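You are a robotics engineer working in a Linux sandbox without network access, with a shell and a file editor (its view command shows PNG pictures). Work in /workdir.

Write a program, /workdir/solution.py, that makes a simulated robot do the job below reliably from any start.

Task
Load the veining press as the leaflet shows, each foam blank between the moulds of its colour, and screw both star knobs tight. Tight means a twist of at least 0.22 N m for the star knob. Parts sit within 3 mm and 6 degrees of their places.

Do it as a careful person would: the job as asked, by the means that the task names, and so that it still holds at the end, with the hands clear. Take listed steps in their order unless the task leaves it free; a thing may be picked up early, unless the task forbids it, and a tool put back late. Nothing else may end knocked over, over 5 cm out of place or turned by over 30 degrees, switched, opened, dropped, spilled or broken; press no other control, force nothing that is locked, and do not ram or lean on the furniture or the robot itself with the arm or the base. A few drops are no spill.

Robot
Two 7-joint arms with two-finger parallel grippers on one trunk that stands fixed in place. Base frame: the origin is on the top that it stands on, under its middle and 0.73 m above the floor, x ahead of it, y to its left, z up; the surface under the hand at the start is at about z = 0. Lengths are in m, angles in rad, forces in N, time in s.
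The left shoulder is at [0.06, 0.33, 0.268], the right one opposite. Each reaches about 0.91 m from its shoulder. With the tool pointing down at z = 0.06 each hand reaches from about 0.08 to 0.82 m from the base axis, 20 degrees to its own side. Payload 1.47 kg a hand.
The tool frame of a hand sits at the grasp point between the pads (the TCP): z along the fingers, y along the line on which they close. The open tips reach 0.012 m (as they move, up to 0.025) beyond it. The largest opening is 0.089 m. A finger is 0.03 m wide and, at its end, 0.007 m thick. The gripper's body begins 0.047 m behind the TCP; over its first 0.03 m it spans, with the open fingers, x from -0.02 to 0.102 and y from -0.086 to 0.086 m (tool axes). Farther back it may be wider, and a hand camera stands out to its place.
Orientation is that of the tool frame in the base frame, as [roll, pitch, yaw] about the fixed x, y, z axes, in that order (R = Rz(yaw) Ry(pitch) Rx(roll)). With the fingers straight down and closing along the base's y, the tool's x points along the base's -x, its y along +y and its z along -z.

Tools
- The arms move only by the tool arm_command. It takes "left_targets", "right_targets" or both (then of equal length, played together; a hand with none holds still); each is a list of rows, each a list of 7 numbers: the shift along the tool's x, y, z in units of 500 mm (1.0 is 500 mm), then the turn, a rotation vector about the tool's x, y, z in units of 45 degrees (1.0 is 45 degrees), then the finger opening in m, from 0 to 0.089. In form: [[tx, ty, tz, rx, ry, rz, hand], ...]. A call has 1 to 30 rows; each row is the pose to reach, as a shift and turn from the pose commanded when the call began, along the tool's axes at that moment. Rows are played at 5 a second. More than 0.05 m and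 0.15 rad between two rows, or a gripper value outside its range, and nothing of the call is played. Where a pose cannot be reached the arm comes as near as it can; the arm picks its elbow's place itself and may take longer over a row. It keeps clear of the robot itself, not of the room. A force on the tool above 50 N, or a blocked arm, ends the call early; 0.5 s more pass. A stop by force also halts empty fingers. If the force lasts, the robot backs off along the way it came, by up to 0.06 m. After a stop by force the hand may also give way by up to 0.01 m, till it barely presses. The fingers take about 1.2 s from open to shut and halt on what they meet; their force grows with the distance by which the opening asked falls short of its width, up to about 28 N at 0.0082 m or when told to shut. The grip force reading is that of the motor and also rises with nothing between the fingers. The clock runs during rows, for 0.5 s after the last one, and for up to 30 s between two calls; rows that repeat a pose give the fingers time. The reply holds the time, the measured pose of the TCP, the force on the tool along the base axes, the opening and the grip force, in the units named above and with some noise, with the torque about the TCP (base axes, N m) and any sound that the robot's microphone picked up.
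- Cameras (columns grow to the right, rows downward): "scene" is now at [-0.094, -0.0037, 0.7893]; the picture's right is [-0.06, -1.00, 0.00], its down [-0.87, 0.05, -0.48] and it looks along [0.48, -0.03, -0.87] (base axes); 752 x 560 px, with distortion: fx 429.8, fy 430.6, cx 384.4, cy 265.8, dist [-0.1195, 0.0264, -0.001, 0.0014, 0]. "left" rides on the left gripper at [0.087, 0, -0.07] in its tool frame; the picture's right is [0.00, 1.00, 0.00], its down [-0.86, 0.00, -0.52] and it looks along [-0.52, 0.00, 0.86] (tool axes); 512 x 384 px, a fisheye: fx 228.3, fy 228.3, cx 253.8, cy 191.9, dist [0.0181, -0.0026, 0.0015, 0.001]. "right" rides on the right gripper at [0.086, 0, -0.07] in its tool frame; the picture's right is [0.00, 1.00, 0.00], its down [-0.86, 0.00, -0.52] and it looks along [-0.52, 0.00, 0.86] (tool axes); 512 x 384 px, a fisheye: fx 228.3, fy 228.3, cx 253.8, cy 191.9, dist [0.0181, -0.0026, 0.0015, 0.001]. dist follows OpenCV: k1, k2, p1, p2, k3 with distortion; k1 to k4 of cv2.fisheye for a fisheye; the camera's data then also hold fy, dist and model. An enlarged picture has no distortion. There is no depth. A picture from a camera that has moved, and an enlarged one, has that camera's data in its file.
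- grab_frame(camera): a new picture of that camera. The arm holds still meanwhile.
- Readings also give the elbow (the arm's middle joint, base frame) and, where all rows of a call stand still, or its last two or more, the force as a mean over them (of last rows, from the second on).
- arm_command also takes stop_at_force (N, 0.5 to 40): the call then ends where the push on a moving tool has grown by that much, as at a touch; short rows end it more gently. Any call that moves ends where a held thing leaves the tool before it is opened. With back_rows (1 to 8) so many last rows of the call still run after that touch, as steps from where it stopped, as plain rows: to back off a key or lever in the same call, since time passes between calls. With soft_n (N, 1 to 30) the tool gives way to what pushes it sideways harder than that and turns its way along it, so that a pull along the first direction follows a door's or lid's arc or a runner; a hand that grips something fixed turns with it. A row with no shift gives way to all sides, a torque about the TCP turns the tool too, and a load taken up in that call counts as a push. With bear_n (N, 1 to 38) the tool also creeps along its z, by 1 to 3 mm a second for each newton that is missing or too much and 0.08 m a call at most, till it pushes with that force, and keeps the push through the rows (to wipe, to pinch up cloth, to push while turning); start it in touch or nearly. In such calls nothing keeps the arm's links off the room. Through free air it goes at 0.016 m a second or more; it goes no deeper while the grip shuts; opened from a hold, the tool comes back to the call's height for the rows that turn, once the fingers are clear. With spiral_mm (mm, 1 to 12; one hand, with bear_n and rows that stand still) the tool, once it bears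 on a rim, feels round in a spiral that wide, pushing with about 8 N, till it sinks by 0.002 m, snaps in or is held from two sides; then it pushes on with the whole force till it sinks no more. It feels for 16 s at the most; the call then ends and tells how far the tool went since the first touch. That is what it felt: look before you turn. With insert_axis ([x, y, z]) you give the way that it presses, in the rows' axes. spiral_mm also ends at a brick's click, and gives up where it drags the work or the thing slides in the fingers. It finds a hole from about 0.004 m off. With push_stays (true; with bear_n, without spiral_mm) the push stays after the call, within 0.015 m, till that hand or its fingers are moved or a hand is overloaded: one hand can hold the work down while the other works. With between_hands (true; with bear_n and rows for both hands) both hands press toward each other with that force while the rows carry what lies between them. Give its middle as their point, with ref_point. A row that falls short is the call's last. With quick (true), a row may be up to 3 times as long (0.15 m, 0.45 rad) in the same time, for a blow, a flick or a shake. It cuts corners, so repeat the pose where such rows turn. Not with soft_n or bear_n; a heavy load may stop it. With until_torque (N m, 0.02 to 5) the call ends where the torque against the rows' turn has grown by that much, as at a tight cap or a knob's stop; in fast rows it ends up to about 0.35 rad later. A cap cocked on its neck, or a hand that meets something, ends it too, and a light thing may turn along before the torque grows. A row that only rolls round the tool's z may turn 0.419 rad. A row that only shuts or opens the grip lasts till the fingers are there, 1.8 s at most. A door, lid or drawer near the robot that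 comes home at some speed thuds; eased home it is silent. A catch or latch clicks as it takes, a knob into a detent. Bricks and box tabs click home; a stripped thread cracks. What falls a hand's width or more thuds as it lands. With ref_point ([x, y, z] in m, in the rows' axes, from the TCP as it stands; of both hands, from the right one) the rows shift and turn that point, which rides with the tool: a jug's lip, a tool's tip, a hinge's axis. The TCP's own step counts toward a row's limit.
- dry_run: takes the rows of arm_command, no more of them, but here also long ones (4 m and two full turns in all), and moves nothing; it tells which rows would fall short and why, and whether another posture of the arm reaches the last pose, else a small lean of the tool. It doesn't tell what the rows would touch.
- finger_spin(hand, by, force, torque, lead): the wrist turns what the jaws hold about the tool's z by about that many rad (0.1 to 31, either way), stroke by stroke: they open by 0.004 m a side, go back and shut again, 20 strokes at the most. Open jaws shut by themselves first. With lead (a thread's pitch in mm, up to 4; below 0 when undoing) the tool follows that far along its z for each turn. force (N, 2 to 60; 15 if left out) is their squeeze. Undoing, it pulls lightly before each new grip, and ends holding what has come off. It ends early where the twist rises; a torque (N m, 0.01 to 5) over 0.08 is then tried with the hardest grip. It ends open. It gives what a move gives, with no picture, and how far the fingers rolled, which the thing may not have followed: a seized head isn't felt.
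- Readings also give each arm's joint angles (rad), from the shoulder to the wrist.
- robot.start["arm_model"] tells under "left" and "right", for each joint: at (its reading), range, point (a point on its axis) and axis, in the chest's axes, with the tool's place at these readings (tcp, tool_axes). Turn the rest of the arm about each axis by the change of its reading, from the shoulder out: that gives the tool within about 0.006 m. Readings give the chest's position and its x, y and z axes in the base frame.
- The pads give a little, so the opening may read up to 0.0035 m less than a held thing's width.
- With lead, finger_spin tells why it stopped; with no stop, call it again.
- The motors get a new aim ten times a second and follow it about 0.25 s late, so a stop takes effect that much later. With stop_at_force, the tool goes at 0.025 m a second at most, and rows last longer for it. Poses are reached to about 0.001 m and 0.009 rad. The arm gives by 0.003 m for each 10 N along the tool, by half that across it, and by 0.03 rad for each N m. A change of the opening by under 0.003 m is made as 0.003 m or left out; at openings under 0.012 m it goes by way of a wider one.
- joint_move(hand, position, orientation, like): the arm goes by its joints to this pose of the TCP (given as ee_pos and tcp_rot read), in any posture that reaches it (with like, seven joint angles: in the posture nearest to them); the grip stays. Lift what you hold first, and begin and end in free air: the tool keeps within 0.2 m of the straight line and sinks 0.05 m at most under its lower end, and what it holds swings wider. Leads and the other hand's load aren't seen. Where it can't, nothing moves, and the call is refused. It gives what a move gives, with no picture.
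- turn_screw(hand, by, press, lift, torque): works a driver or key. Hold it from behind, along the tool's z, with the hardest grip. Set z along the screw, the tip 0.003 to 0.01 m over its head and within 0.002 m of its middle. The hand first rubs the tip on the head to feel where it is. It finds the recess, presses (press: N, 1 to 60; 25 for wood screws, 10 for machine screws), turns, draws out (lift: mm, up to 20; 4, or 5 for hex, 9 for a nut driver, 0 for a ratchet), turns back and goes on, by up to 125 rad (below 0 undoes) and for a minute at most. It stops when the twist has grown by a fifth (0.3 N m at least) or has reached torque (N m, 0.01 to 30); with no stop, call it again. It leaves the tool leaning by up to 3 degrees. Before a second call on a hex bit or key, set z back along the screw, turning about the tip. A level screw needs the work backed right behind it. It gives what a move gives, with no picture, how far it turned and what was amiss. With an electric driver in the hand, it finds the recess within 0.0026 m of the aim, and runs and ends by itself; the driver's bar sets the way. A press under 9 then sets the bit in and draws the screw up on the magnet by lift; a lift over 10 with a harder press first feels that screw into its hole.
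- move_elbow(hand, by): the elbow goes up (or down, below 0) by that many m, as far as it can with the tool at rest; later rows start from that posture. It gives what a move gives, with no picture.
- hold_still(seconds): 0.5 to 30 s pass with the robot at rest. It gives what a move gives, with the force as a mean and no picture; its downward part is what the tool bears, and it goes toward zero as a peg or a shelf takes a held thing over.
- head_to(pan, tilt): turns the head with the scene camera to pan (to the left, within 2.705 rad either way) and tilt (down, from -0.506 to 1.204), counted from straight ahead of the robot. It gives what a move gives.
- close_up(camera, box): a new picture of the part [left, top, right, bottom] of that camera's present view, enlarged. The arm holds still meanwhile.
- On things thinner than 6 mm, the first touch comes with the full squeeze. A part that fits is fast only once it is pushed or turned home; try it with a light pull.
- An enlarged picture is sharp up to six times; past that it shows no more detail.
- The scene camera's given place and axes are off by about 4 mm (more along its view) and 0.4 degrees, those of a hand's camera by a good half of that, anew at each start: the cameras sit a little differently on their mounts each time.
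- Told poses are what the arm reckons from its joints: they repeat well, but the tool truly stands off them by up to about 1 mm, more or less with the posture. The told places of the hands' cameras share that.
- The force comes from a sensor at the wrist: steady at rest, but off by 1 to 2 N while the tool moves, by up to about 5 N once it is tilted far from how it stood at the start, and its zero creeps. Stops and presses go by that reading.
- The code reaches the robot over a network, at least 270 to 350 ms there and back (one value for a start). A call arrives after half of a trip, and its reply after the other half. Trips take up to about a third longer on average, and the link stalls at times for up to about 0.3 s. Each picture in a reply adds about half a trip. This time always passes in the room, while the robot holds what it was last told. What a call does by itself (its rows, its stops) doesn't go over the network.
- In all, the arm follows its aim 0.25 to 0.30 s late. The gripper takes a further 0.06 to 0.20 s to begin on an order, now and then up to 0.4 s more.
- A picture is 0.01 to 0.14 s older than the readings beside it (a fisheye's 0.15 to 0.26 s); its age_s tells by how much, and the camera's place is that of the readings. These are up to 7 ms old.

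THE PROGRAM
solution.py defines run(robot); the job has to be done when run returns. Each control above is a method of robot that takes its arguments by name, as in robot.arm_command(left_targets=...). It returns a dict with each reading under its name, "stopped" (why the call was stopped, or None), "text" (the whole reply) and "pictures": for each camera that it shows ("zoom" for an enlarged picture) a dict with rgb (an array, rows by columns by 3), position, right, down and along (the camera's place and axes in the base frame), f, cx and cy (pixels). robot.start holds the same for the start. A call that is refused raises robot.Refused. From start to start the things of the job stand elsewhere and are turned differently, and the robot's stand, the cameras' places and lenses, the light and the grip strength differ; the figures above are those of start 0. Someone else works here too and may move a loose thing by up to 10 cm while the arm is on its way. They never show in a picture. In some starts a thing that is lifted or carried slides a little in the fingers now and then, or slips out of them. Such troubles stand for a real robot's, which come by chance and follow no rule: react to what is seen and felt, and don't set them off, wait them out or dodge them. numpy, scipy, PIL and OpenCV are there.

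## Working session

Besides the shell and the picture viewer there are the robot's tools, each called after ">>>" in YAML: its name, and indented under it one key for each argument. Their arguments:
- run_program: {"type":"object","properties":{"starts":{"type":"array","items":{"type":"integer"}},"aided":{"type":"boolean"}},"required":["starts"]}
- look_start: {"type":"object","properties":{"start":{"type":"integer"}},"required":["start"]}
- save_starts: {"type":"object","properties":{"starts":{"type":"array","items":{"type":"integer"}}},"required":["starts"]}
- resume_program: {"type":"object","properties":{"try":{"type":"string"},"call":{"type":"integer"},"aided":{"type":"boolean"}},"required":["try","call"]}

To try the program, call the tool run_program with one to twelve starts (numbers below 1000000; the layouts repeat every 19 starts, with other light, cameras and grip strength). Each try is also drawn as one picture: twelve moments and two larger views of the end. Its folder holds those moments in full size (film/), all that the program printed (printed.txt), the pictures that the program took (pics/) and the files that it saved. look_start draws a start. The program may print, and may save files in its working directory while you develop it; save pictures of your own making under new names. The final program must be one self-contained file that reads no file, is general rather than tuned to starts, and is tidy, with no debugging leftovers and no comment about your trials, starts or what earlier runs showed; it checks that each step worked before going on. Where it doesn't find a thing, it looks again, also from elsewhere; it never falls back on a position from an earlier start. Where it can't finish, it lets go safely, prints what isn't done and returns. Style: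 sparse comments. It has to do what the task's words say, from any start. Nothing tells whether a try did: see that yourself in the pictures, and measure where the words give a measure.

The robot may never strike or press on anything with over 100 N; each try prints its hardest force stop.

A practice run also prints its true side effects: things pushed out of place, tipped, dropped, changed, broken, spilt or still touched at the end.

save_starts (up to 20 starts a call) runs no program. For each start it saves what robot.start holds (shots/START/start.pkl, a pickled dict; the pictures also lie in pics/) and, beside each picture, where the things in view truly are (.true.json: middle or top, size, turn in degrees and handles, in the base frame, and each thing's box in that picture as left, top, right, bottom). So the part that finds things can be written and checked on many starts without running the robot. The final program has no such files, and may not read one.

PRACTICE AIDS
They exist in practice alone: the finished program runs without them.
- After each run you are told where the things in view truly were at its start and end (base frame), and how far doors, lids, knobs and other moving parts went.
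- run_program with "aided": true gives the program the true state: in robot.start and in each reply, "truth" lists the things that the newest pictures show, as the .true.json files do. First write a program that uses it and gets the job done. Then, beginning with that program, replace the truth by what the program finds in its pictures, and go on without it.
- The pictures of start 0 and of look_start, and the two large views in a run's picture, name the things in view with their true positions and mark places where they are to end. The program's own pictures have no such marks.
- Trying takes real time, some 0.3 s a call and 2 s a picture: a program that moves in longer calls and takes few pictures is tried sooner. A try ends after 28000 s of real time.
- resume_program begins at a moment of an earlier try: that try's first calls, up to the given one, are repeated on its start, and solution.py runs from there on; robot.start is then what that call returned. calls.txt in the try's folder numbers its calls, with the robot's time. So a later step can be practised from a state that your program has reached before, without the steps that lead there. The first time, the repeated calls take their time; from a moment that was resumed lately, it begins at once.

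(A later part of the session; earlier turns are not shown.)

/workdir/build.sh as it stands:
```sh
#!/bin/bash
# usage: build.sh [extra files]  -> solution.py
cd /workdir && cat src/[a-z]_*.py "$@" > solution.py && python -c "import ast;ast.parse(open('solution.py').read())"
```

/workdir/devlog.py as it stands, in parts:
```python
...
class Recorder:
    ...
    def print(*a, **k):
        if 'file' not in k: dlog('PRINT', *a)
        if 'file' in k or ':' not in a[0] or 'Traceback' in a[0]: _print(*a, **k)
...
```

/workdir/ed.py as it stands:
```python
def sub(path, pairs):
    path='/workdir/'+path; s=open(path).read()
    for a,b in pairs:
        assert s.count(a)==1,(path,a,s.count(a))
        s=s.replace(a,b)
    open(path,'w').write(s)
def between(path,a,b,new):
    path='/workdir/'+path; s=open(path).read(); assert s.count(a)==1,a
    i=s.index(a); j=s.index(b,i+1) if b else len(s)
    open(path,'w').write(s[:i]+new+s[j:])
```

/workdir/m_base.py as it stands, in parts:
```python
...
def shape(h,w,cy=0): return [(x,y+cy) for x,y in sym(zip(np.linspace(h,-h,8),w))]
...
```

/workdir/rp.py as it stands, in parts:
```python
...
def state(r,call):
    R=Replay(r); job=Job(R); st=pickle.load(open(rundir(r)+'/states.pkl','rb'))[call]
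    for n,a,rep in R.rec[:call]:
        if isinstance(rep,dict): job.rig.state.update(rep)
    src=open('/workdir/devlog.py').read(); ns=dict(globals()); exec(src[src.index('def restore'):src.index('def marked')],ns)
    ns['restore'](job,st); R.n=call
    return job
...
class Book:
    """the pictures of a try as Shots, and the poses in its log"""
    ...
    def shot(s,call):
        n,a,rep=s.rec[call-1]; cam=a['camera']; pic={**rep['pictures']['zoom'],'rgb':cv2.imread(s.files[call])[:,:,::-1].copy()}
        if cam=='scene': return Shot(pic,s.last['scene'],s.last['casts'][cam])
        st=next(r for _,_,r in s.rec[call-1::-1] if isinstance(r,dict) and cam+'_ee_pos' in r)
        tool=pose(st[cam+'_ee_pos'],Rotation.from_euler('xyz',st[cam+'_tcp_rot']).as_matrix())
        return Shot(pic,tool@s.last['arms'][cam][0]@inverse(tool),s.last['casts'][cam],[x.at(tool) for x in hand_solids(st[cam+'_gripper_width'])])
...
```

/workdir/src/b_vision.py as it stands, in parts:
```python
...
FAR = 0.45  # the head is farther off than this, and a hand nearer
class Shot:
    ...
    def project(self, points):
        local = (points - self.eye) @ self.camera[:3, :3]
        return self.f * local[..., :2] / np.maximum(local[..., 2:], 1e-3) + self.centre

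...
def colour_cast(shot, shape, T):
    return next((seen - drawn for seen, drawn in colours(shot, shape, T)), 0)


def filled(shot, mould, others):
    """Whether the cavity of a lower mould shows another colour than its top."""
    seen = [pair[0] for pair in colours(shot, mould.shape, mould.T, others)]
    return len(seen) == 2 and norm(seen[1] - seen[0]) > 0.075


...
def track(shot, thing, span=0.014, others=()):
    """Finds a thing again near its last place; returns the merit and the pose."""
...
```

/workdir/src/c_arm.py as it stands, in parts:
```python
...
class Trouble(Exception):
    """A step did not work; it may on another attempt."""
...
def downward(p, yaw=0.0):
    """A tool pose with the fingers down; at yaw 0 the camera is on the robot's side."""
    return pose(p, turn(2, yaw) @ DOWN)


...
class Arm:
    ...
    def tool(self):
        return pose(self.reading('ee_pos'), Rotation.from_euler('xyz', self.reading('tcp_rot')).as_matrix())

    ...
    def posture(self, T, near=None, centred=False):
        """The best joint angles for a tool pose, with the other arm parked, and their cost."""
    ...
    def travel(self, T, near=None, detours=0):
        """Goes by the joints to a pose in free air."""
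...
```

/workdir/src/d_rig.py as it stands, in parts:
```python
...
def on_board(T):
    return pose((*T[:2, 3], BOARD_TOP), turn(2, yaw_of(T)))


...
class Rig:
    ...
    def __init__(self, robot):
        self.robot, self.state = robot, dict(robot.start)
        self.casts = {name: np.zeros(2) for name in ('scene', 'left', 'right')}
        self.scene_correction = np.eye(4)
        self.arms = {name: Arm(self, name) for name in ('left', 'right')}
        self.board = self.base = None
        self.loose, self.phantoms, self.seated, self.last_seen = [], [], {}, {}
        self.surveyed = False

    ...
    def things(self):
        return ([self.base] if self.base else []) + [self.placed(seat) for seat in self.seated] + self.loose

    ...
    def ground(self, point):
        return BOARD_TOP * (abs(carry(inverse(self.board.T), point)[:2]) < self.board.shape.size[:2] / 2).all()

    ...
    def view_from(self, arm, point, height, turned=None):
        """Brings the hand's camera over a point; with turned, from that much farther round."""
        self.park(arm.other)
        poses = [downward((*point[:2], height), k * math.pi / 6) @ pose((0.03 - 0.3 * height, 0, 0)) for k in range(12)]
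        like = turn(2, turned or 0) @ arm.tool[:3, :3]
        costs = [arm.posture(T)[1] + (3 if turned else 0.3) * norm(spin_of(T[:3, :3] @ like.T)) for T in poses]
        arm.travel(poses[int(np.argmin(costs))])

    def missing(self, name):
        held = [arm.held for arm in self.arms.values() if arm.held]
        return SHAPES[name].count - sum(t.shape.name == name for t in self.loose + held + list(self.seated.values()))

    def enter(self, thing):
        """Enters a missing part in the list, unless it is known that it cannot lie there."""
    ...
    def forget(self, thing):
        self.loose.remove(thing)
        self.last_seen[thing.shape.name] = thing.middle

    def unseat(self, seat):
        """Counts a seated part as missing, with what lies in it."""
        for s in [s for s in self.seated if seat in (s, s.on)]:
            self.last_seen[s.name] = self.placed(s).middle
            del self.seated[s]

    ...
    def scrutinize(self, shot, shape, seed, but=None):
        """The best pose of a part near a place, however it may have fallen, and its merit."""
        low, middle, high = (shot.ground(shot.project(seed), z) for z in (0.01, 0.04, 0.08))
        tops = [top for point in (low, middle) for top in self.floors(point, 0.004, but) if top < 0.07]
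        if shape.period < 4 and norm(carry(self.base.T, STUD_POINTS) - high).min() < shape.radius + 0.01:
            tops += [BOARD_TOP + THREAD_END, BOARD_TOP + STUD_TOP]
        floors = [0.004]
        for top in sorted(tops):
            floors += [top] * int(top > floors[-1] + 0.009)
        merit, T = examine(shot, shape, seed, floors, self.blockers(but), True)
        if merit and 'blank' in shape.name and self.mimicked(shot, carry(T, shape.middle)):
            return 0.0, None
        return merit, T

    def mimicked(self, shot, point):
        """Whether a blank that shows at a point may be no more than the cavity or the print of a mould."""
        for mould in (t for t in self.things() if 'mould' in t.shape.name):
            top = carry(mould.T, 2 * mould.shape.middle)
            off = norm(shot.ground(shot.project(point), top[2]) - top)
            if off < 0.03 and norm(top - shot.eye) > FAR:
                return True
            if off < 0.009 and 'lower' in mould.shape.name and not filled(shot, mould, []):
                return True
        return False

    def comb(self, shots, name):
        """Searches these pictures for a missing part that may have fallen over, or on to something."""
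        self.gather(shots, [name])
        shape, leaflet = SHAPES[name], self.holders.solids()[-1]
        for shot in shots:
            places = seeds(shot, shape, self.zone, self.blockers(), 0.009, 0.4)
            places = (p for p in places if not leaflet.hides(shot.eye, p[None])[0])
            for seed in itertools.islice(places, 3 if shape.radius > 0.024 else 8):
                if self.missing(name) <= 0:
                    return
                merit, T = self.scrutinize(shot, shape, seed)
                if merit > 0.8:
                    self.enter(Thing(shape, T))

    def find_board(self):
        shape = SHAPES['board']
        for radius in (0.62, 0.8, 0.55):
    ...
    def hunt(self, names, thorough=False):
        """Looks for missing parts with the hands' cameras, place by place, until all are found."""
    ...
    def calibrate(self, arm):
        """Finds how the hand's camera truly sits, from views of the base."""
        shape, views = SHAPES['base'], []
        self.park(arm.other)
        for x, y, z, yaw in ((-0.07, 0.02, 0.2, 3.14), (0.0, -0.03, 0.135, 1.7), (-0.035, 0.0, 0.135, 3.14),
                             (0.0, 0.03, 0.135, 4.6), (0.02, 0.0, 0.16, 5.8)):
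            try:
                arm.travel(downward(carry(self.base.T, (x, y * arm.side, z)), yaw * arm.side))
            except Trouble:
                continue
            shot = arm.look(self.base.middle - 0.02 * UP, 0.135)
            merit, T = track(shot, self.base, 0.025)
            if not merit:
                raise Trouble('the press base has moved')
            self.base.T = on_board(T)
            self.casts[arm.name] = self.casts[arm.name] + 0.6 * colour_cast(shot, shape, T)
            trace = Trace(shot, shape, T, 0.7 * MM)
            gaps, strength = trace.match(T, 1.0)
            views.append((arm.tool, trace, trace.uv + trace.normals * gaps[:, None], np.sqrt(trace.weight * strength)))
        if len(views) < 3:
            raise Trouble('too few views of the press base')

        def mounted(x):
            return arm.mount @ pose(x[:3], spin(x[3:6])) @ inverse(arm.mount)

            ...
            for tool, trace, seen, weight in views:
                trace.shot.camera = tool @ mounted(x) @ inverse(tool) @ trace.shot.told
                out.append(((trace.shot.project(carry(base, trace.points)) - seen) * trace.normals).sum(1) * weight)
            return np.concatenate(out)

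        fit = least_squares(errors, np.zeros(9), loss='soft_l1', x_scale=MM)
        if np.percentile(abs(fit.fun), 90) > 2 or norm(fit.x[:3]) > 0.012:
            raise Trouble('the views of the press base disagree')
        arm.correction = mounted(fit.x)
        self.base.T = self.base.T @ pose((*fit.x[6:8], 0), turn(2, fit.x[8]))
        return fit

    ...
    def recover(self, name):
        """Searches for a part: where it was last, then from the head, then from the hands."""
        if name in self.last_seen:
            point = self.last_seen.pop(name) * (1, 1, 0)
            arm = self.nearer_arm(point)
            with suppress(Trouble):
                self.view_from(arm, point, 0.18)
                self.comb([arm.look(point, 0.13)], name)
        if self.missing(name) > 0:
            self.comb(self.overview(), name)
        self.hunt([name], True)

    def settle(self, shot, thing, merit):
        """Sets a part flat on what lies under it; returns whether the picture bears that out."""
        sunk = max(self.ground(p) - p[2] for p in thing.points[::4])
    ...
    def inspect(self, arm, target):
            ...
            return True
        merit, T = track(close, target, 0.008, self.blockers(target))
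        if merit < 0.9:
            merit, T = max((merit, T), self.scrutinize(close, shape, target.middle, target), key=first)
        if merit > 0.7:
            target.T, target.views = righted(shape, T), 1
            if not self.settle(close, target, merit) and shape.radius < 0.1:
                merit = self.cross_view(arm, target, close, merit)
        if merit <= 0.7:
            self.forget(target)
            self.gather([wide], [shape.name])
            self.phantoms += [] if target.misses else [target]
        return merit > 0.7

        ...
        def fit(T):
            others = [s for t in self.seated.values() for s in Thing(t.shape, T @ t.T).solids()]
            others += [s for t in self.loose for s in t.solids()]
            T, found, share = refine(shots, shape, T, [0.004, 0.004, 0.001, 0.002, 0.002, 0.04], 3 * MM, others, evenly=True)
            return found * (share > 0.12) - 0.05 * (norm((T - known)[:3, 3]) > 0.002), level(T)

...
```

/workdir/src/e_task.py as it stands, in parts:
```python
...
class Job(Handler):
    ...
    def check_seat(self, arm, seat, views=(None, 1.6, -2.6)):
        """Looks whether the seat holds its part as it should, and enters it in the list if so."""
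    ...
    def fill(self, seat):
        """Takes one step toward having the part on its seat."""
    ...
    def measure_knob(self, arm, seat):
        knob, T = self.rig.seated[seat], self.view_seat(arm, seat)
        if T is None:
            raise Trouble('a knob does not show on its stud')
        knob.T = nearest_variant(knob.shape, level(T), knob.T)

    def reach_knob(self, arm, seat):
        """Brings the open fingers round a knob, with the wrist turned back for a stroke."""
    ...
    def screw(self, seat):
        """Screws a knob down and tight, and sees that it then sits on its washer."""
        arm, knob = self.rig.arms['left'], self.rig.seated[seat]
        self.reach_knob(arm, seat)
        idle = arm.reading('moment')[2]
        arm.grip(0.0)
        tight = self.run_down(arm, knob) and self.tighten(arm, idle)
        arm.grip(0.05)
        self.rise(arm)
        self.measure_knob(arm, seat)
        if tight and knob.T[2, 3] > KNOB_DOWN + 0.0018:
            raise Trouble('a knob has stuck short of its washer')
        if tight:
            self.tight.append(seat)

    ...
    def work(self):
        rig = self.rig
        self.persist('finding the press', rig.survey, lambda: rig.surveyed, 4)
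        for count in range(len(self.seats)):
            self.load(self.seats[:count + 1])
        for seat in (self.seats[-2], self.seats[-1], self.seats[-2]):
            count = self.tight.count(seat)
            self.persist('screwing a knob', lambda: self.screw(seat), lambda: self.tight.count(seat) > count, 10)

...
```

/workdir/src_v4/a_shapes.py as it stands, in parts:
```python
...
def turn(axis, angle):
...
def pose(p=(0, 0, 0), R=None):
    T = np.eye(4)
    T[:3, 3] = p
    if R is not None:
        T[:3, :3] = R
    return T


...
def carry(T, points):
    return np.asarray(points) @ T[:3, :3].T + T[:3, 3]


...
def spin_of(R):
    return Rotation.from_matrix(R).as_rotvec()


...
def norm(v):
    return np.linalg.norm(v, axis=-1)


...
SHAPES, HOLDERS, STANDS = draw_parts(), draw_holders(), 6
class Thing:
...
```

```bash
cd /workdir && cat > t2_.py <<'EOF'
from ed import *
sub('src/d_rig.py', [
("""            merit, T = track(shot, self.base, 0.025)
            if not merit:
                raise Trouble('the press base has moved')
            self.base.T = on_board(T)
            self.casts[arm.name] = self.casts[arm.name] + 0.6 * colour_cast(shot, shape, T)
""", """            shot.cast = shot.cast + colour_cast(shot, shape, self.base.T)
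            merit, T = track(shot, self.base, 0.025)
            if not merit:
                raise Trouble('the press base has moved')
            self.base.T = on_board(T)
            casts.append(shot.cast + colour_cast(shot, shape, T))
"""),
("        shape, views = SHAPES['base'], []\n", "        shape, views, casts = SHAPES['base'], [], []\n"),
("        arm.correction = mounted(fit.x)\n", "        arm.correction, self.casts[arm.name] = mounted(fit.x), np.median(casts, 0)\n"),
("""        if merit and 'blank' in shape.name and self.mimicked(shot, carry(T, shape.middle)):
            return 0.0, None
        return merit, T
""", """        if merit and self.mimicked(shot, Thing(shape, T), but):
            return 0.0, None
        return merit, T
"""),
("""                merit, T = self.scrutinize(shot, shape, seed)
                if merit > 0.8:
                    self.enter(Thing(shape, T))
""", """                merit, T = self.scrutinize(shot, shape, seed)
                if merit > 0.8:
                    self.enter(Thing(shape, T))
                elif merit > 0.7 and norm(seed - shot.eye) < FAR:
                    self.doubtful.append((merit, Thing(shape, T)))
"""),
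("self.loose, self.phantoms, self.seated, self.last_seen = [], [], {}, {}", "self.loose, self.doubtful, self.phantoms, self.seated, self.last_seen = [], [], [], {}, {}"),
("""from the head, then from the hands.\"\"\"
""", """from the head, then from the hands.\"\"\"
        self.doubtful = []
"""),
("""        self.hunt([name], True)
""", """        self.hunt([name], True)
        for _, thing in sorted(self.doubtful, key=first, reverse=True):
            self.enter(thing)
"""),
("""        if merit <= 0.7:
            self.forget(target)
""", """        if self.mimicked(close, target, target):
            merit = 0.0
        if merit <= 0.7:
            self.forget(target)
"""),
("""        poses = [downward((*point[:2], height), k * math.pi / 6) @ pose((0.03 - 0.3 * height, 0, 0)) for k in range(12)]
        like = turn(2, turned or 0) @ arm.tool[:3, :3]
        costs = [arm.posture(T)[1] + (3 if turned else 0.3) * norm(spin_of(T[:3, :3] @ like.T)) for T in poses]
        arm.travel(poses[int(np.argmin(costs))])
""", """        like = turn(2, turned or 0) @ arm.tool[:3, :3]
        for back in (0.3 * height - 0.03, 0.05, 0.09):
            poses = [downward((*point[:2], height), k * math.pi / 6) @ pose((-back, 0, 0)) for k in range(12)]
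            costs = [arm.posture(T)[1] + (3 if turned else 0.3) * norm(spin_of(T[:3, :3] @ like.T)) for T in poses]
            if min(costs) < np.inf:
                break
        arm.travel(poses[int(np.argmin(costs))])
"""),
])
between('src/d_rig.py', "    def mimicked(", "    def comb(", '''    def mimicked(self, shot, thing, but=None):
        """Whether a supposed part may be no more than its twin, or the cavity or the print of a mould."""
        def off(point):
            return norm(shot.ground(shot.project(thing.middle), point[2]) - point)

        for other in (t for t in self.things() if t is not but):
            top = carry(other.T, 2 * other.shape.middle)
            if other.shape is thing.shape and off(other.middle) < 0.008:
                return True
            if 'blank' in thing.shape.name and 'mould' in other.shape.name:
                if off(top) < 0.03 and norm(top - shot.eye) > FAR:
                    return True
                if off(top) < 0.009 and 'lower' in other.shape.name and not filled(shot, other, []):
                    return True
        return False

''')
sub('src/e_task.py', [
("""        if T is None:
            raise Trouble('a knob does not show on its stud')
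""", """        if T is None:
            if knob.T[2, 3] > seat.T[2, 3] - 0.002 and not self.check_seat(arm, seat, (1.6, -2.6)):
                self.rig.unseat(seat)
            raise Trouble('a knob does not show on its stud')
"""),
("""        arm, knob = self.rig.arms['left'], self.rig.seated[seat]
        self.reach_knob(arm, seat)
""", """        if seat not in self.rig.seated:
            return self.fill(seat)
        arm, knob = self.rig.arms['left'], self.rig.seated[seat]
        self.reach_knob(arm, seat)
"""),
("lambda: self.tight.count(seat) > count, 10)", "lambda: self.tight.count(seat) > count, 16)"),
])
EOF
python t2_.py && ./build.sh && python t.py | uniq -c | cut -c1-300; cat > t.py <<'EOF'
from rp import *
b=Book('036_95'); s=b.shot(11); sh=SHAPES['base']; T=pose((.330,0.004,.006)); s.cast=s.cast+colour_cast(s,sh,T); print(s.cast,track(s,Thing(sh,T),.025)[0])
b=Book('036_94'); job=state('036_94',336); rig=job.rig
for c in (340,342,343,344):
    rig.comb([b.shot(c)],'knob'); print(c,[(t.middle*1000).round() for t in rig.loose],[(round(m,2),(t.middle*1000).round()) for m,t in rig.doubtful][:1])
EOF
python t.py
```

```text
      1 ['lower leaf mould[316. 334.]u1', 'washer[ 193. -256.]u-1']
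      1 ['llmL', 'lpmL', 'lbL', 'pbL', 'ulmL', 'upmL', 'sR', 'sR', 'bL', 'wR', 'drag-washer', 'wL', 'kR', 'kR']
[-0.18  0.1 ] 0.9887212482405661
340 [] [(np.float64(0.78), array([ 286., -332.,   20.]))]
342 [] [(np.float64(0.78), array([ 286., -332.,   20.]))]
343 [] [(np.float64(0.78), array([ 286., -332.,   20.]))]
344 [] [(np.float64(0.78), array([ 286., -332.,   20.]))]
```

```bash
cd /workdir && rm t2_.py && ./build.sh devlog.py && cp -r src src_v5
```

```text
(no output)
```

>>> run_program:
  starts: [103,104,105,106,107,108,109,110,111,112,113,114]

```text
start 103: the program ran to its end; ended at 899 s after 455 calls; force stops 0; side effects: none; picture: runs/037_start103/film.png
truly, at the start (base frame, m): lower leaf mould middle [0.239, 0.455, 0.015], turned -90.0 degrees; leaf blank middle [0.239, 0.29, 0.017], turned -90.0 degrees; upper leaf mould middle [0.239, 0.37, 0.016], turned -90.0 degrees; stop sleeve middle [0.202, 0.067, 0.022], turned 48.0 degrees; thick washer middle [0.239, -0.155, 0.017], turned -90.0 degrees; lower petal mould middle [0.339, 0.455, 0.015], turned -90.0 degrees; petal blank middle [0.341, 0.287, 0.017], turned -93.0 degrees; upper petal mould middle [0.339, 0.37, 0.016], turned -90.0 degrees; stop sleeve middle [0.459, -0.182, 0.022], turned -84.0 degrees; thick washer middle [0.339, -0.155, 0.017], turned -90.0 degrees; press bar middle [0.383, 0.209, 0.023], turned -84.0 degrees; star knob middle [0.239, -0.257, 0.016], turned -139.0 degrees; star knob middle [0.339, -0.24, 0.016], turned -90.0 degrees; press leaflet middle [0.6, 0.104, 0.133], turned -91.0 degrees; press project board middle [0.324, 0.1, 0.009], turned -90.0 degrees; press base middle [0.284, 0.1, 0.046], turned -90.0 degrees
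truly, at the end (base frame, m): lower leaf mould middle [0.285, 0.137, 0.027], turned -90.0 degrees; leaf blank middle [0.285, 0.138, 0.03], turned -90.0 degrees; upper leaf mould middle [0.286, 0.137, 0.04], turned -90.0 degrees; stop sleeve middle [0.284, 0.006, 0.034], turned -67.0 degrees; thick washer middle [0.284, 0.006, 0.065], turned 52.0 degrees; lower petal mould middle [0.285, 0.063, 0.027], turned -90.0 degrees; petal blank middle [0.287, 0.063, 0.03], turned 90.0 degrees; upper petal mould middle [0.286, 0.063, 0.041], turned -90.0 degrees; stop sleeve middle [0.285, 0.195, 0.034], turned 69.0 degrees; thick washer middle [0.286, 0.195, 0.065], turned 69.0 degrees; press bar middle [0.285, 0.1, 0.056], turned -90.0 degrees; star knob middle [0.285, 0.005, 0.077], turned 64.0 degrees; star knob middle [0.285, 0.195, 0.077], turned 60.0 degrees
The press is loaded and both knobs are tight.
calls 455 time 899.2 cpu 46

start 104: the program ran to its end; ended at 872 s after 452 calls; force stops 0; side effects: none; picture: runs/037_start104/film.png
truly, at the start (base frame, m): lower leaf mould middle [0.282, 0.295, 0.015], turned 87.0 degrees; leaf blank middle [0.289, 0.14, 0.017], turned -90.0 degrees; upper leaf mould middle [0.289, 0.22, 0.016], turned -90.0 degrees; stop sleeve middle [0.242, -0.283, 0.022], turned -126.0 degrees; thick washer middle [0.289, -0.305, 0.017], turned -90.0 degrees; lower petal mould middle [0.389, 0.305, 0.015], turned -90.0 degrees; petal blank middle [0.389, 0.14, 0.017], turned -90.0 degrees; upper petal mould middle [0.389, 0.22, 0.016], turned -90.0 degrees; stop sleeve middle [0.35, -0.229, 0.022], turned 33.0 degrees; thick washer middle [0.389, -0.305, 0.017], turned -90.0 degrees; press bar middle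 [0.467, -0.255, 0.012], turned -88.0 degrees; star knob middle [0.289, -0.39, 0.016], turned -90.0 degrees; star knob middle [0.376, -0.373, 0.016], turned -169.0 degrees; press leaflet middle [0.639, -0.05, 0.133], turned -90.0 degrees; press project board middle [0.374, -0.05, 0.009], turned -90.0 degrees; press base middle [0.334, -0.05, 0.046], turned -90.0 degrees
truly, at the end (base frame, m): lower leaf mould middle [0.333, -0.013, 0.027], turned -90.0 degrees; leaf blank middle [0.333, -0.013, 0.03], turned -91.0 degrees; upper leaf mould middle [0.333, -0.014, 0.04], turned -90.0 degrees; stop sleeve middle [0.332, -0.144, 0.034], turned 115.0 degrees; thick washer middle [0.331, -0.145, 0.065], turned 6.0 degrees; lower petal mould middle [0.332, -0.087, 0.027], turned -90.0 degrees; petal blank middle [0.333, -0.087, 0.03], turned -90.0 degrees; upper petal mould middle [0.331, -0.087, 0.041], turned -90.0 degrees; stop sleeve middle [0.333, 0.045, 0.034], turned 174.0 degrees; thick washer middle [0.333, 0.045, 0.065], turned -8.0 degrees; press bar middle [0.332, -0.05, 0.056], turned 90.0 degrees; star knob middle [0.332, -0.145, 0.077], turned -117.0 degrees; star knob middle [0.333, 0.045, 0.077], turned -55.0 degrees
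The press is loaded and both knobs are tight.
calls 452 time 871.9 cpu 44

start 105: the program ran to its end; ended at 817 s after 414 calls; force stops 0; side effects: none; picture: runs/037_start105/film.png
truly, at the start (base frame, m): lower leaf mould middle [0.289, 0.455, 0.015], turned -90.0 degrees; leaf blank middle [0.289, 0.29, 0.017], turned -90.0 degrees; upper leaf mould middle [0.289, 0.37, 0.016], turned -90.0 degrees; stop sleeve middle [0.217, 0.17, 0.022], turned 55.0 degrees; thick washer middle [0.289, -0.155, 0.017], turned -90.0 degrees; lower petal mould middle [0.394, 0.472, 0.015], turned -134.0 degrees; petal blank middle [0.389, 0.29, 0.017], turned -90.0 degrees; upper petal mould middle [0.389, 0.37, 0.016], turned -90.0 degrees; stop sleeve middle [0.517, -0.173, 0.022], turned -6.0 degrees; thick washer middle [0.389, -0.155, 0.017], turned -90.0 degrees; press bar middle [0.436, 0.015, 0.018], turned 95.0 degrees; star knob middle [0.289, -0.24, 0.016], turned -90.0 degrees; star knob middle [0.389, -0.24, 0.016], turned -90.0 degrees; press base middle [0.334, 0.1, 0.046], turned -90.0 degrees; press project board middle [0.374, 0.1, 0.009], turned -90.0 degrees; press leaflet middle [0.653, 0.105, 0.133], turned -90.0 degrees
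truly, at the end (base frame, m): lower leaf mould middle [0.334, 0.136, 0.027], turned -90.0 degrees; leaf blank middle [0.334, 0.136, 0.03], turned -90.0 degrees; upper leaf mould middle [0.334, 0.135, 0.04], turned -90.0 degrees; stop sleeve middle [0.333, 0.005, 0.034], turned -55.0 degrees; thick washer middle [0.334, 0.004, 0.065], turned -98.0 degrees; lower petal mould middle [0.335, 0.062, 0.027], turned -90.0 degrees; petal blank middle [0.336, 0.061, 0.03], turned -90.0 degrees; upper petal mould middle [0.335, 0.061, 0.041], turned -89.0 degrees; stop sleeve middle [0.334, 0.194, 0.034], turned -94.0 degrees; thick washer middle [0.334, 0.195, 0.065], turned -39.0 degrees; press bar middle [0.333, 0.1, 0.056], turned 90.0 degrees; star knob middle [0.334, 0.004, 0.077], turned -116.0 degrees; star knob middle [0.334, 0.194, 0.077], turned -56.0 degrees
The press is loaded and both knobs are tight.
calls 414 time 817.0 cpu 37

start 106: the program ran to its end; ended at 893 s after 446 calls; force stops 0; side effects: none; picture: runs/037_start106/film.png
truly, at the start (base frame, m): lower leaf mould middle [0.289, 0.355, 0.015], turned -90.0 degrees; leaf blank middle [0.289, 0.19, 0.017], turned -90.0 degrees; upper leaf mould middle [0.289, 0.27, 0.016], turned -90.0 degrees; stop sleeve middle [0.342, -0.33, 0.022], turned 4.0 degrees; thick washer middle [0.289, -0.255, 0.017], turned -90.0 degrees; lower petal mould middle [0.385, 0.345, 0.015], turned 27.0 degrees; petal blank middle [0.389, 0.19, 0.017], turned -90.0 degrees; upper petal mould middle [0.389, 0.27, 0.016], turned -90.0 degrees; stop sleeve middle [0.363, 0.139, 0.022], turned 0.0 degrees; thick washer middle [0.389, -0.255, 0.017], turned -90.0 degrees; press bar middle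 [0.452, -0.094, 0.021], turned 82.0 degrees; star knob middle [0.288, -0.329, 0.016], turned -27.0 degrees; star knob middle [0.389, -0.34, 0.016], turned -90.0 degrees; press leaflet middle [0.642, -0.002, 0.133], turned -90.0 degrees; press project board middle [0.374, 0.0, 0.009], turned -90.0 degrees; press base middle [0.334, 0.0, 0.046], turned -90.0 degrees
truly, at the end (base frame, m): lower leaf mould middle [0.334, 0.037, 0.027], turned -90.0 degrees; leaf blank middle [0.334, 0.037, 0.03], turned -90.0 degrees; upper leaf mould middle [0.334, 0.036, 0.04], turned -91.0 degrees; stop sleeve middle [0.335, 0.095, 0.034], turned 101.0 degrees; thick washer middle [0.333, -0.096, 0.065], turned 131.0 degrees; lower petal mould middle [0.334, -0.038, 0.027], turned -90.0 degrees; petal blank middle [0.335, -0.038, 0.03], turned -91.0 degrees; upper petal mould middle [0.334, -0.038, 0.041], turned -91.0 degrees; stop sleeve middle [0.333, -0.096, 0.034], turned -87.0 degrees; thick washer middle [0.334, 0.094, 0.065], turned 167.0 degrees; press bar middle [0.334, -0.001, 0.056], turned 89.0 degrees; star knob middle [0.333, -0.096, 0.077], turned 1.0 degrees; star knob middle [0.335, 0.094, 0.077], turned -58.0 degrees
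The press is loaded and both knobs are tight.
calls 446 time 892.4 cpu 36

start 107: the program ran to its end; ended at 895 s after 452 calls; force stops 0; side effects: none; picture: runs/037_start107/film.png
truly, at the start (base frame, m): lower leaf mould middle [0.225, 0.407, 0.015], turned 110.0 degrees; leaf blank middle [0.239, 0.24, 0.017], turned -90.0 degrees; upper leaf mould middle [0.239, 0.32, 0.016], turned -90.0 degrees; stop sleeve middle [0.236, -0.367, 0.016], turned -73.0 degrees; thick washer middle [0.239, -0.205, 0.017], turned -90.0 degrees; lower petal mould middle [0.339, 0.405, 0.015], turned -90.0 degrees; petal blank middle [0.339, 0.24, 0.017], turned -90.0 degrees; upper petal mould middle [0.339, 0.32, 0.016], turned -90.0 degrees; stop sleeve middle [0.189, -0.193, 0.022], turned 98.0 degrees; thick washer middle [0.339, -0.205, 0.017], turned -90.0 degrees; press bar middle [0.426, 0.366, 0.012], turned -92.0 degrees; star knob middle [0.224, -0.295, 0.016], turned 154.0 degrees; star knob middle [0.348, -0.278, 0.016], turned -139.0 degrees; press leaflet middle [0.589, 0.05, 0.133], turned -90.0 degrees; press project board middle [0.324, 0.05, 0.009], turned -90.0 degrees; press base middle [0.284, 0.05, 0.046], turned -90.0 degrees
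truly, at the end (base frame, m): lower leaf mould middle [0.284, 0.087, 0.027], turned -90.0 degrees; leaf blank middle [0.284, 0.087, 0.03], turned -90.0 degrees; upper leaf mould middle [0.284, 0.088, 0.04], turned -90.0 degrees; stop sleeve middle [0.283, -0.045, 0.034], turned -67.0 degrees; thick washer middle [0.283, -0.045, 0.065], turned 172.0 degrees; lower petal mould middle [0.284, 0.014, 0.027], turned -90.0 degrees; petal blank middle [0.285, 0.013, 0.03], turned -90.0 degrees; upper petal mould middle [0.285, 0.014, 0.04], turned -91.0 degrees; stop sleeve middle [0.284, 0.146, 0.034], turned -8.0 degrees; thick washer middle [0.284, 0.145, 0.065], turned -128.0 degrees; press bar middle [0.283, 0.051, 0.056], turned 90.0 degrees; star knob middle [0.283, -0.045, 0.077], turned 129.0 degrees; star knob middle [0.284, 0.146, 0.077], turned 121.0 degrees
The press is loaded and both knobs are tight.
calls 452 time 895.3 cpu 47

start 108: the program ran to its end; ended at 865 s after 440 calls; force stops 0; side effects: none; picture: runs/037_start108/film.png
truly, at the start (base frame, m): lower leaf mould middle [0.289, 0.355, 0.015], turned -90.0 degrees; leaf blank middle [0.289, 0.19, 0.017], turned -90.0 degrees; upper leaf mould middle [0.289, 0.27, 0.016], turned -90.0 degrees; stop sleeve middle [0.249, 0.097, 0.022], turned 157.0 degrees; thick washer middle [0.289, -0.255, 0.017], turned -90.0 degrees; lower petal mould middle [0.392, 0.347, 0.015], turned -146.0 degrees; petal blank middle [0.389, 0.19, 0.017], turned -90.0 degrees; upper petal mould middle [0.389, 0.27, 0.016], turned -90.0 degrees; stop sleeve middle [0.405, -0.092, 0.022], turned -153.0 degrees; thick washer middle [0.389, -0.255, 0.017], turned -90.0 degrees; press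 bar middle [0.479, 0.0, 0.022], turned -90.0 degrees; star knob middle [0.277, -0.349, 0.016], turned -126.0 degrees; star knob middle [0.389, -0.34, 0.016], turned -90.0 degrees; press base middle [0.334, 0.0, 0.046], turned -90.0 degrees; press project board middle [0.374, 0.0, 0.009], turned -90.0 degrees; press leaflet middle [0.653, -0.013, 0.133], turned -90.0 degrees
truly, at the end (base frame, m): lower leaf mould middle [0.335, 0.038, 0.027], turned -90.0 degrees; leaf blank middle [0.336, 0.037, 0.03], turned -89.0 degrees; upper leaf mould middle [0.336, 0.037, 0.04], turned -90.0 degrees; stop sleeve middle [0.335, 0.096, 0.034], turned -140.0 degrees; thick washer middle [0.335, -0.094, 0.065], turned 97.0 degrees; lower petal mould middle [0.335, -0.036, 0.027], turned -90.0 degrees; petal blank middle [0.337, -0.035, 0.03], turned -90.0 degrees; upper petal mould middle [0.335, -0.035, 0.041], turned -90.0 degrees; stop sleeve middle [0.335, -0.094, 0.034], turned 161.0 degrees; thick washer middle [0.336, 0.095, 0.065], turned -74.0 degrees; press bar middle [0.335, 0.001, 0.056], turned 90.0 degrees; star knob middle [0.335, -0.094, 0.077], turned -172.0 degrees; star knob middle [0.336, 0.096, 0.077], turned -2.0 degrees
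The press is loaded and both knobs are tight.
calls 440 time 865.2 cpu 39

start 109: the program ran to its end; ended at 830 s after 427 calls; force stops 0; side effects: none; picture: runs/037_start109/film.png
truly, at the start (base frame, m): lower leaf mould middle [0.289, 0.405, 0.015], turned -90.0 degrees; leaf blank middle [0.289, 0.24, 0.017], turned -90.0 degrees; upper leaf mould middle [0.289, 0.32, 0.016], turned -90.0 degrees; stop sleeve middle [0.362, -0.161, 0.022], turned 145.0 degrees; thick washer middle [0.289, -0.205, 0.017], turned -90.0 degrees; lower petal mould middle [0.389, 0.405, 0.015], turned -90.0 degrees; petal blank middle [0.389, 0.24, 0.017], turned -90.0 degrees; upper petal mould middle [0.389, 0.32, 0.016], turned -90.0 degrees; stop sleeve middle [0.509, -0.207, 0.022], turned -109.0 degrees; thick washer middle [0.389, -0.205, 0.017], turned -90.0 degrees; press bar middle [0.448, 0.039, 0.021], turned 85.0 degrees; star knob middle [0.289, -0.29, 0.016], turned -90.0 degrees; star knob middle [0.389, -0.29, 0.016], turned -90.0 degrees; press base middle [0.334, 0.05, 0.046], turned -90.0 degrees; press project board middle [0.374, 0.05, 0.009], turned -90.0 degrees; press leaflet middle [0.646, 0.033, 0.133], turned -89.0 degrees
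truly, at the end (base frame, m): lower leaf mould middle [0.334, 0.086, 0.027], turned -90.0 degrees; leaf blank middle [0.334, 0.087, 0.03], turned -91.0 degrees; upper leaf mould middle [0.334, 0.086, 0.04], turned -91.0 degrees; stop sleeve middle [0.334, 0.145, 0.034], turned -158.0 degrees; thick washer middle [0.333, -0.045, 0.065], turned -38.0 degrees; lower petal mould middle [0.334, 0.012, 0.027], turned -90.0 degrees; petal blank middle [0.334, 0.012, 0.03], turned -91.0 degrees; upper petal mould middle [0.334, 0.012, 0.04], turned -90.0 degrees; stop sleeve middle [0.334, -0.045, 0.034], turned 155.0 degrees; thick washer middle [0.335, 0.145, 0.065], turned 44.0 degrees; press bar middle [0.334, 0.049, 0.056], turned -90.0 degrees; star knob middle [0.334, -0.045, 0.077], turned -56.0 degrees; star knob middle [0.334, 0.145, 0.077], turned -60.0 degrees
The press is loaded and both knobs are tight.
calls 427 time 830.1 cpu 40

start 110: the program ran to its end; ended at 947 s after 457 calls; force stops 0; side effects: none; picture: runs/037_start110/film.png
truly, at the start (base frame, m): lower leaf mould middle [0.289, 0.405, 0.015], turned -90.0 degrees; leaf blank middle [0.289, 0.24, 0.017], turned -90.0 degrees; upper leaf mould middle [0.289, 0.32, 0.016], turned -90.0 degrees; stop sleeve middle [0.196, -0.232, 0.008], turned -89.0 degrees; thick washer middle [0.289, -0.205, 0.017], turned -90.0 degrees; lower petal mould middle [0.375, 0.406, 0.015], turned -172.0 degrees; petal blank middle [0.389, 0.24, 0.017], turned -90.0 degrees; upper petal mould middle [0.389, 0.32, 0.016], turned -90.0 degrees; stop sleeve middle [0.236, -0.132, 0.022], turned -137.0 degrees; thick washer middle [0.389, -0.205, 0.017], turned -90.0 degrees;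 press bar middle [0.486, -0.061, 0.02], turned 86.0 degrees; star knob middle [0.3, -0.265, 0.016], turned -112.0 degrees; star knob middle [0.39, -0.281, 0.016], turned -130.0 degrees; press base middle [0.334, 0.05, 0.046], turned -90.0 degrees; press project board middle [0.374, 0.05, 0.009], turned -90.0 degrees; press leaflet middle [0.647, 0.014, 0.133], turned -89.0 degrees
truly, at the end (base frame, m): lower leaf mould middle [0.335, 0.087, 0.027], turned -90.0 degrees; leaf blank middle [0.335, 0.088, 0.03], turned -90.0 degrees; upper leaf mould middle [0.335, 0.088, 0.04], turned -90.0 degrees; stop sleeve middle [0.335, -0.045, 0.034], turned -127.0 degrees; thick washer middle [0.334, -0.045, 0.065], turned 138.0 degrees; lower petal mould middle [0.334, 0.013, 0.027], turned -90.0 degrees; petal blank middle [0.335, 0.014, 0.03], turned -91.0 degrees; upper petal mould middle [0.335, 0.013, 0.04], turned -90.0 degrees; stop sleeve middle [0.335, 0.144, 0.034], turned -36.0 degrees; thick washer middle [0.334, 0.145, 0.065], turned -83.0 degrees; press bar middle [0.334, 0.049, 0.056], turned -90.0 degrees; star knob middle [0.335, -0.045, 0.077], turned -53.0 degrees; star knob middle [0.335, 0.145, 0.077], turned -57.0 degrees
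The press is loaded and both knobs are tight.
calls 457 time 946.3 cpu 45

start 111: the program ran to its end; ended at 965 s after 508 calls; force stops 0; side effects: none; picture: runs/037_start111/film.png
truly, at the start (base frame, m): lower leaf mould middle [0.289, 0.355, 0.015], turned -90.0 degrees; leaf blank middle [0.289, 0.19, 0.017], turned -90.0 degrees; upper leaf mould middle [0.289, 0.27, 0.016], turned -90.0 degrees; stop sleeve middle [0.426, -0.008, 0.022], turned -17.0 degrees; thick washer middle [0.289, -0.255, 0.017], turned -90.0 degrees; lower petal mould middle [0.389, 0.355, 0.015], turned -90.0 degrees; petal blank middle [0.389, 0.19, 0.017], turned -90.0 degrees; upper petal mould middle [0.413, 0.263, 0.016], turned -50.0 degrees; stop sleeve middle [0.424, -0.206, 0.022], turned 141.0 degrees; thick washer middle [0.389, -0.255, 0.017], turned -90.0 degrees; press bar middle [0.479, 0.0, 0.022], turned -90.0 degrees; star knob middle [0.289, -0.34, 0.016], turned -90.0 degrees; star knob middle [0.389, -0.34, 0.016], turned -90.0 degrees; press project board middle [0.374, 0.0, 0.009], turned -90.0 degrees; press base middle [0.334, 0.0, 0.046], turned -90.0 degrees; press leaflet middle [0.639, 0.0, 0.133], turned -90.0 degrees
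truly, at the end (base frame, m): lower leaf mould middle [0.332, 0.039, 0.027], turned -90.0 degrees; leaf blank middle [0.332, 0.039, 0.03], turned -90.0 degrees; upper leaf mould middle [0.332, 0.039, 0.041], turned -90.0 degrees; stop sleeve middle [0.332, -0.093, 0.034], turned -83.0 degrees; thick washer middle [0.331, -0.094, 0.065], turned 53.0 degrees; lower petal mould middle [0.333, -0.036, 0.027], turned -90.0 degrees; petal blank middle [0.332, -0.037, 0.03], turned -90.0 degrees; upper petal mould middle [0.334, -0.036, 0.04], turned -90.0 degrees; stop sleeve middle [0.332, 0.097, 0.034], turned 166.0 degrees; thick washer middle [0.332, 0.096, 0.065], turned -23.0 degrees; press bar middle [0.331, 0.001, 0.056], turned 90.0 degrees; star knob middle [0.332, -0.094, 0.077], turned -115.0 degrees; star knob middle [0.332, 0.096, 0.077], turned 4.0 degrees
The press is loaded and both knobs are tight.
calls 508 time 965.3 cpu 55

start 112: the program ran to its end; ended at 899 s after 460 calls; force stops 0; side effects: none; picture: runs/037_start112/film.png
truly, at the start (base frame, m): lower leaf mould middle [0.289, 0.305, 0.015], turned -90.0 degrees; leaf blank middle [0.289, 0.14, 0.017], turned -90.0 degrees; upper leaf mould middle [0.289, 0.22, 0.016], turned -90.0 degrees; stop sleeve middle [0.262, -0.092, 0.022], turned -177.0 degrees; thick washer middle [0.289, -0.305, 0.017], turned -90.0 degrees; lower petal mould middle [0.399, 0.303, 0.015], turned -109.0 degrees; petal blank middle [0.389, 0.14, 0.017], turned -90.0 degrees; upper petal mould middle [0.389, 0.22, 0.016], turned -90.0 degrees; stop sleeve middle [0.469, -0.207, 0.022], turned -32.0 degrees; thick washer middle [0.389, -0.305, 0.017], turned -90.0 degrees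; press bar middle [0.479, -0.05, 0.022], turned -90.0 degrees; star knob middle [0.297, -0.407, 0.016], turned -91.0 degrees; star knob middle [0.389, -0.39, 0.016], turned -90.0 degrees; press base middle [0.334, -0.05, 0.046], turned -90.0 degrees; press project board middle [0.374, -0.05, 0.009], turned -90.0 degrees; press leaflet middle [0.639, -0.05, 0.133], turned -90.0 degrees
truly, at the end (base frame, m): lower leaf mould middle [0.334, -0.014, 0.027], turned -91.0 degrees; leaf blank middle [0.333, -0.013, 0.03], turned -91.0 degrees; upper leaf mould middle [0.334, -0.013, 0.04], turned -91.0 degrees; stop sleeve middle [0.332, -0.145, 0.034], turned 112.0 degrees; thick washer middle [0.332, -0.145, 0.065], turned 27.0 degrees; lower petal mould middle [0.333, -0.088, 0.027], turned -91.0 degrees; petal blank middle [0.332, -0.089, 0.03], turned -92.0 degrees; upper petal mould middle [0.332, -0.088, 0.04], turned -91.0 degrees; stop sleeve middle [0.334, 0.045, 0.034], turned 171.0 degrees; thick washer middle [0.335, 0.045, 0.065], turned 113.0 degrees; press bar middle [0.334, -0.05, 0.056], turned 89.0 degrees; star knob middle [0.332, -0.145, 0.077], turned 124.0 degrees; star knob middle [0.335, 0.045, 0.077], turned 63.0 degrees
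The press is loaded and both knobs are tight.
calls 460 time 899.1 cpu 41

start 113: the program ran to its end; ended at 846 s after 447 calls; force stops 0; side effects: none; picture: runs/037_start113/film.png
truly, at the start (base frame, m): lower leaf mould middle [0.289, 0.355, 0.015], turned -90.0 degrees; leaf blank middle [0.289, 0.19, 0.017], turned -90.0 degrees; upper leaf mould middle [0.289, 0.27, 0.016], turned -90.0 degrees; stop sleeve middle [0.445, -0.179, 0.022], turned 167.0 degrees; thick washer middle [0.289, -0.255, 0.017], turned -90.0 degrees; lower petal mould middle [0.389, 0.355, 0.015], turned -90.0 degrees; petal blank middle [0.389, 0.19, 0.017], turned -90.0 degrees; upper petal mould middle [0.389, 0.27, 0.016], turned -90.0 degrees; stop sleeve middle [0.491, -0.181, 0.022], turned 55.0 degrees; thick washer middle [0.389, -0.255, 0.017], turned -90.0 degrees; press bar middle [0.463, 0.29, 0.012], turned -92.0 degrees; star knob middle [0.274, -0.33, 0.016], turned -124.0 degrees; star knob middle [0.389, -0.34, 0.016], turned -90.0 degrees; press base middle [0.334, 0.0, 0.046], turned -90.0 degrees; press project board middle [0.374, 0.0, 0.009], turned -90.0 degrees; press leaflet middle [0.644, 0.063, 0.133], turned -89.0 degrees
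truly, at the end (base frame, m): lower leaf mould middle [0.333, 0.038, 0.027], turned -91.0 degrees; leaf blank middle [0.333, 0.038, 0.03], turned -91.0 degrees; upper leaf mould middle [0.333, 0.038, 0.041], turned -91.0 degrees; stop sleeve middle [0.333, 0.097, 0.034], turned 161.0 degrees; thick washer middle [0.33, -0.093, 0.065], turned 171.0 degrees; lower petal mould middle [0.332, -0.036, 0.027], turned -91.0 degrees; petal blank middle [0.333, -0.037, 0.03], turned -91.0 degrees; upper petal mould middle [0.333, -0.035, 0.041], turned -91.0 degrees; stop sleeve middle [0.331, -0.093, 0.034], turned 114.0 degrees; thick washer middle [0.334, 0.097, 0.065], turned -39.0 degrees; press bar middle [0.332, 0.002, 0.056], turned 89.0 degrees; star knob middle [0.331, -0.093, 0.077], turned -175.0 degrees; star knob middle [0.334, 0.097, 0.077], turned -62.0 degrees
The press is loaded and both knobs are tight.
calls 447 time 845.9 cpu 39

start 114: the program ran to its end; ended at 811 s after 411 calls; force stops 0; side effects: none; picture: runs/037_start114/film.png
truly, at the start (base frame, m): lower leaf mould middle [0.301, 0.334, 0.015], turned 72.0 degrees; leaf blank middle [0.289, 0.19, 0.017], turned -90.0 degrees; upper leaf mould middle [0.284, 0.252, 0.016], turned -69.0 degrees; stop sleeve middle [0.231, 0.102, 0.022], turned -166.0 degrees; thick washer middle [0.289, -0.255, 0.017], turned -90.0 degrees; lower petal mould middle [0.389, 0.355, 0.015], turned -90.0 degrees; petal blank middle [0.389, 0.19, 0.017], turned -90.0 degrees; upper petal mould middle [0.389, 0.27, 0.016], turned -90.0 degrees; stop sleeve middle [0.196, 0.034, 0.016], turned 8.0 degrees; thick washer middle [0.389, -0.255, 0.017], turned -90.0 degrees; press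 bar middle [0.482, -0.086, 0.021], turned -91.0 degrees; star knob middle [0.272, -0.322, 0.016], turned 60.0 degrees; star knob middle [0.381, -0.332, 0.016], turned 61.0 degrees; press project board middle [0.374, 0.0, 0.009], turned -90.0 degrees; press base middle [0.334, 0.0, 0.046], turned -90.0 degrees; press leaflet middle [0.644, -0.055, 0.133], turned -90.0 degrees
truly, at the end (base frame, m): lower leaf mould middle [0.334, 0.036, 0.027], turned -90.0 degrees; leaf blank middle [0.334, 0.036, 0.03], turned -91.0 degrees; upper leaf mould middle [0.334, 0.036, 0.041], turned -90.0 degrees; stop sleeve middle [0.335, 0.094, 0.034], turned 75.0 degrees; thick washer middle [0.333, -0.096, 0.065], turned -174.0 degrees; lower petal mould middle [0.334, -0.038, 0.027], turned -90.0 degrees; petal blank middle [0.335, -0.039, 0.03], turned -89.0 degrees; upper petal mould middle [0.334, -0.039, 0.041], turned -90.0 degrees; stop sleeve middle [0.333, -0.096, 0.034], turned 43.0 degrees; thick washer middle [0.335, 0.094, 0.065], turned -145.0 degrees; press bar middle [0.334, -0.001, 0.056], turned 89.0 degrees; star knob middle [0.334, -0.096, 0.077], turned -2.0 degrees; star knob middle [0.335, 0.094, 0.077], turned 118.0 degrees
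The press is loaded and both knobs are tight.
calls 411 time 810.9 cpu 41
```

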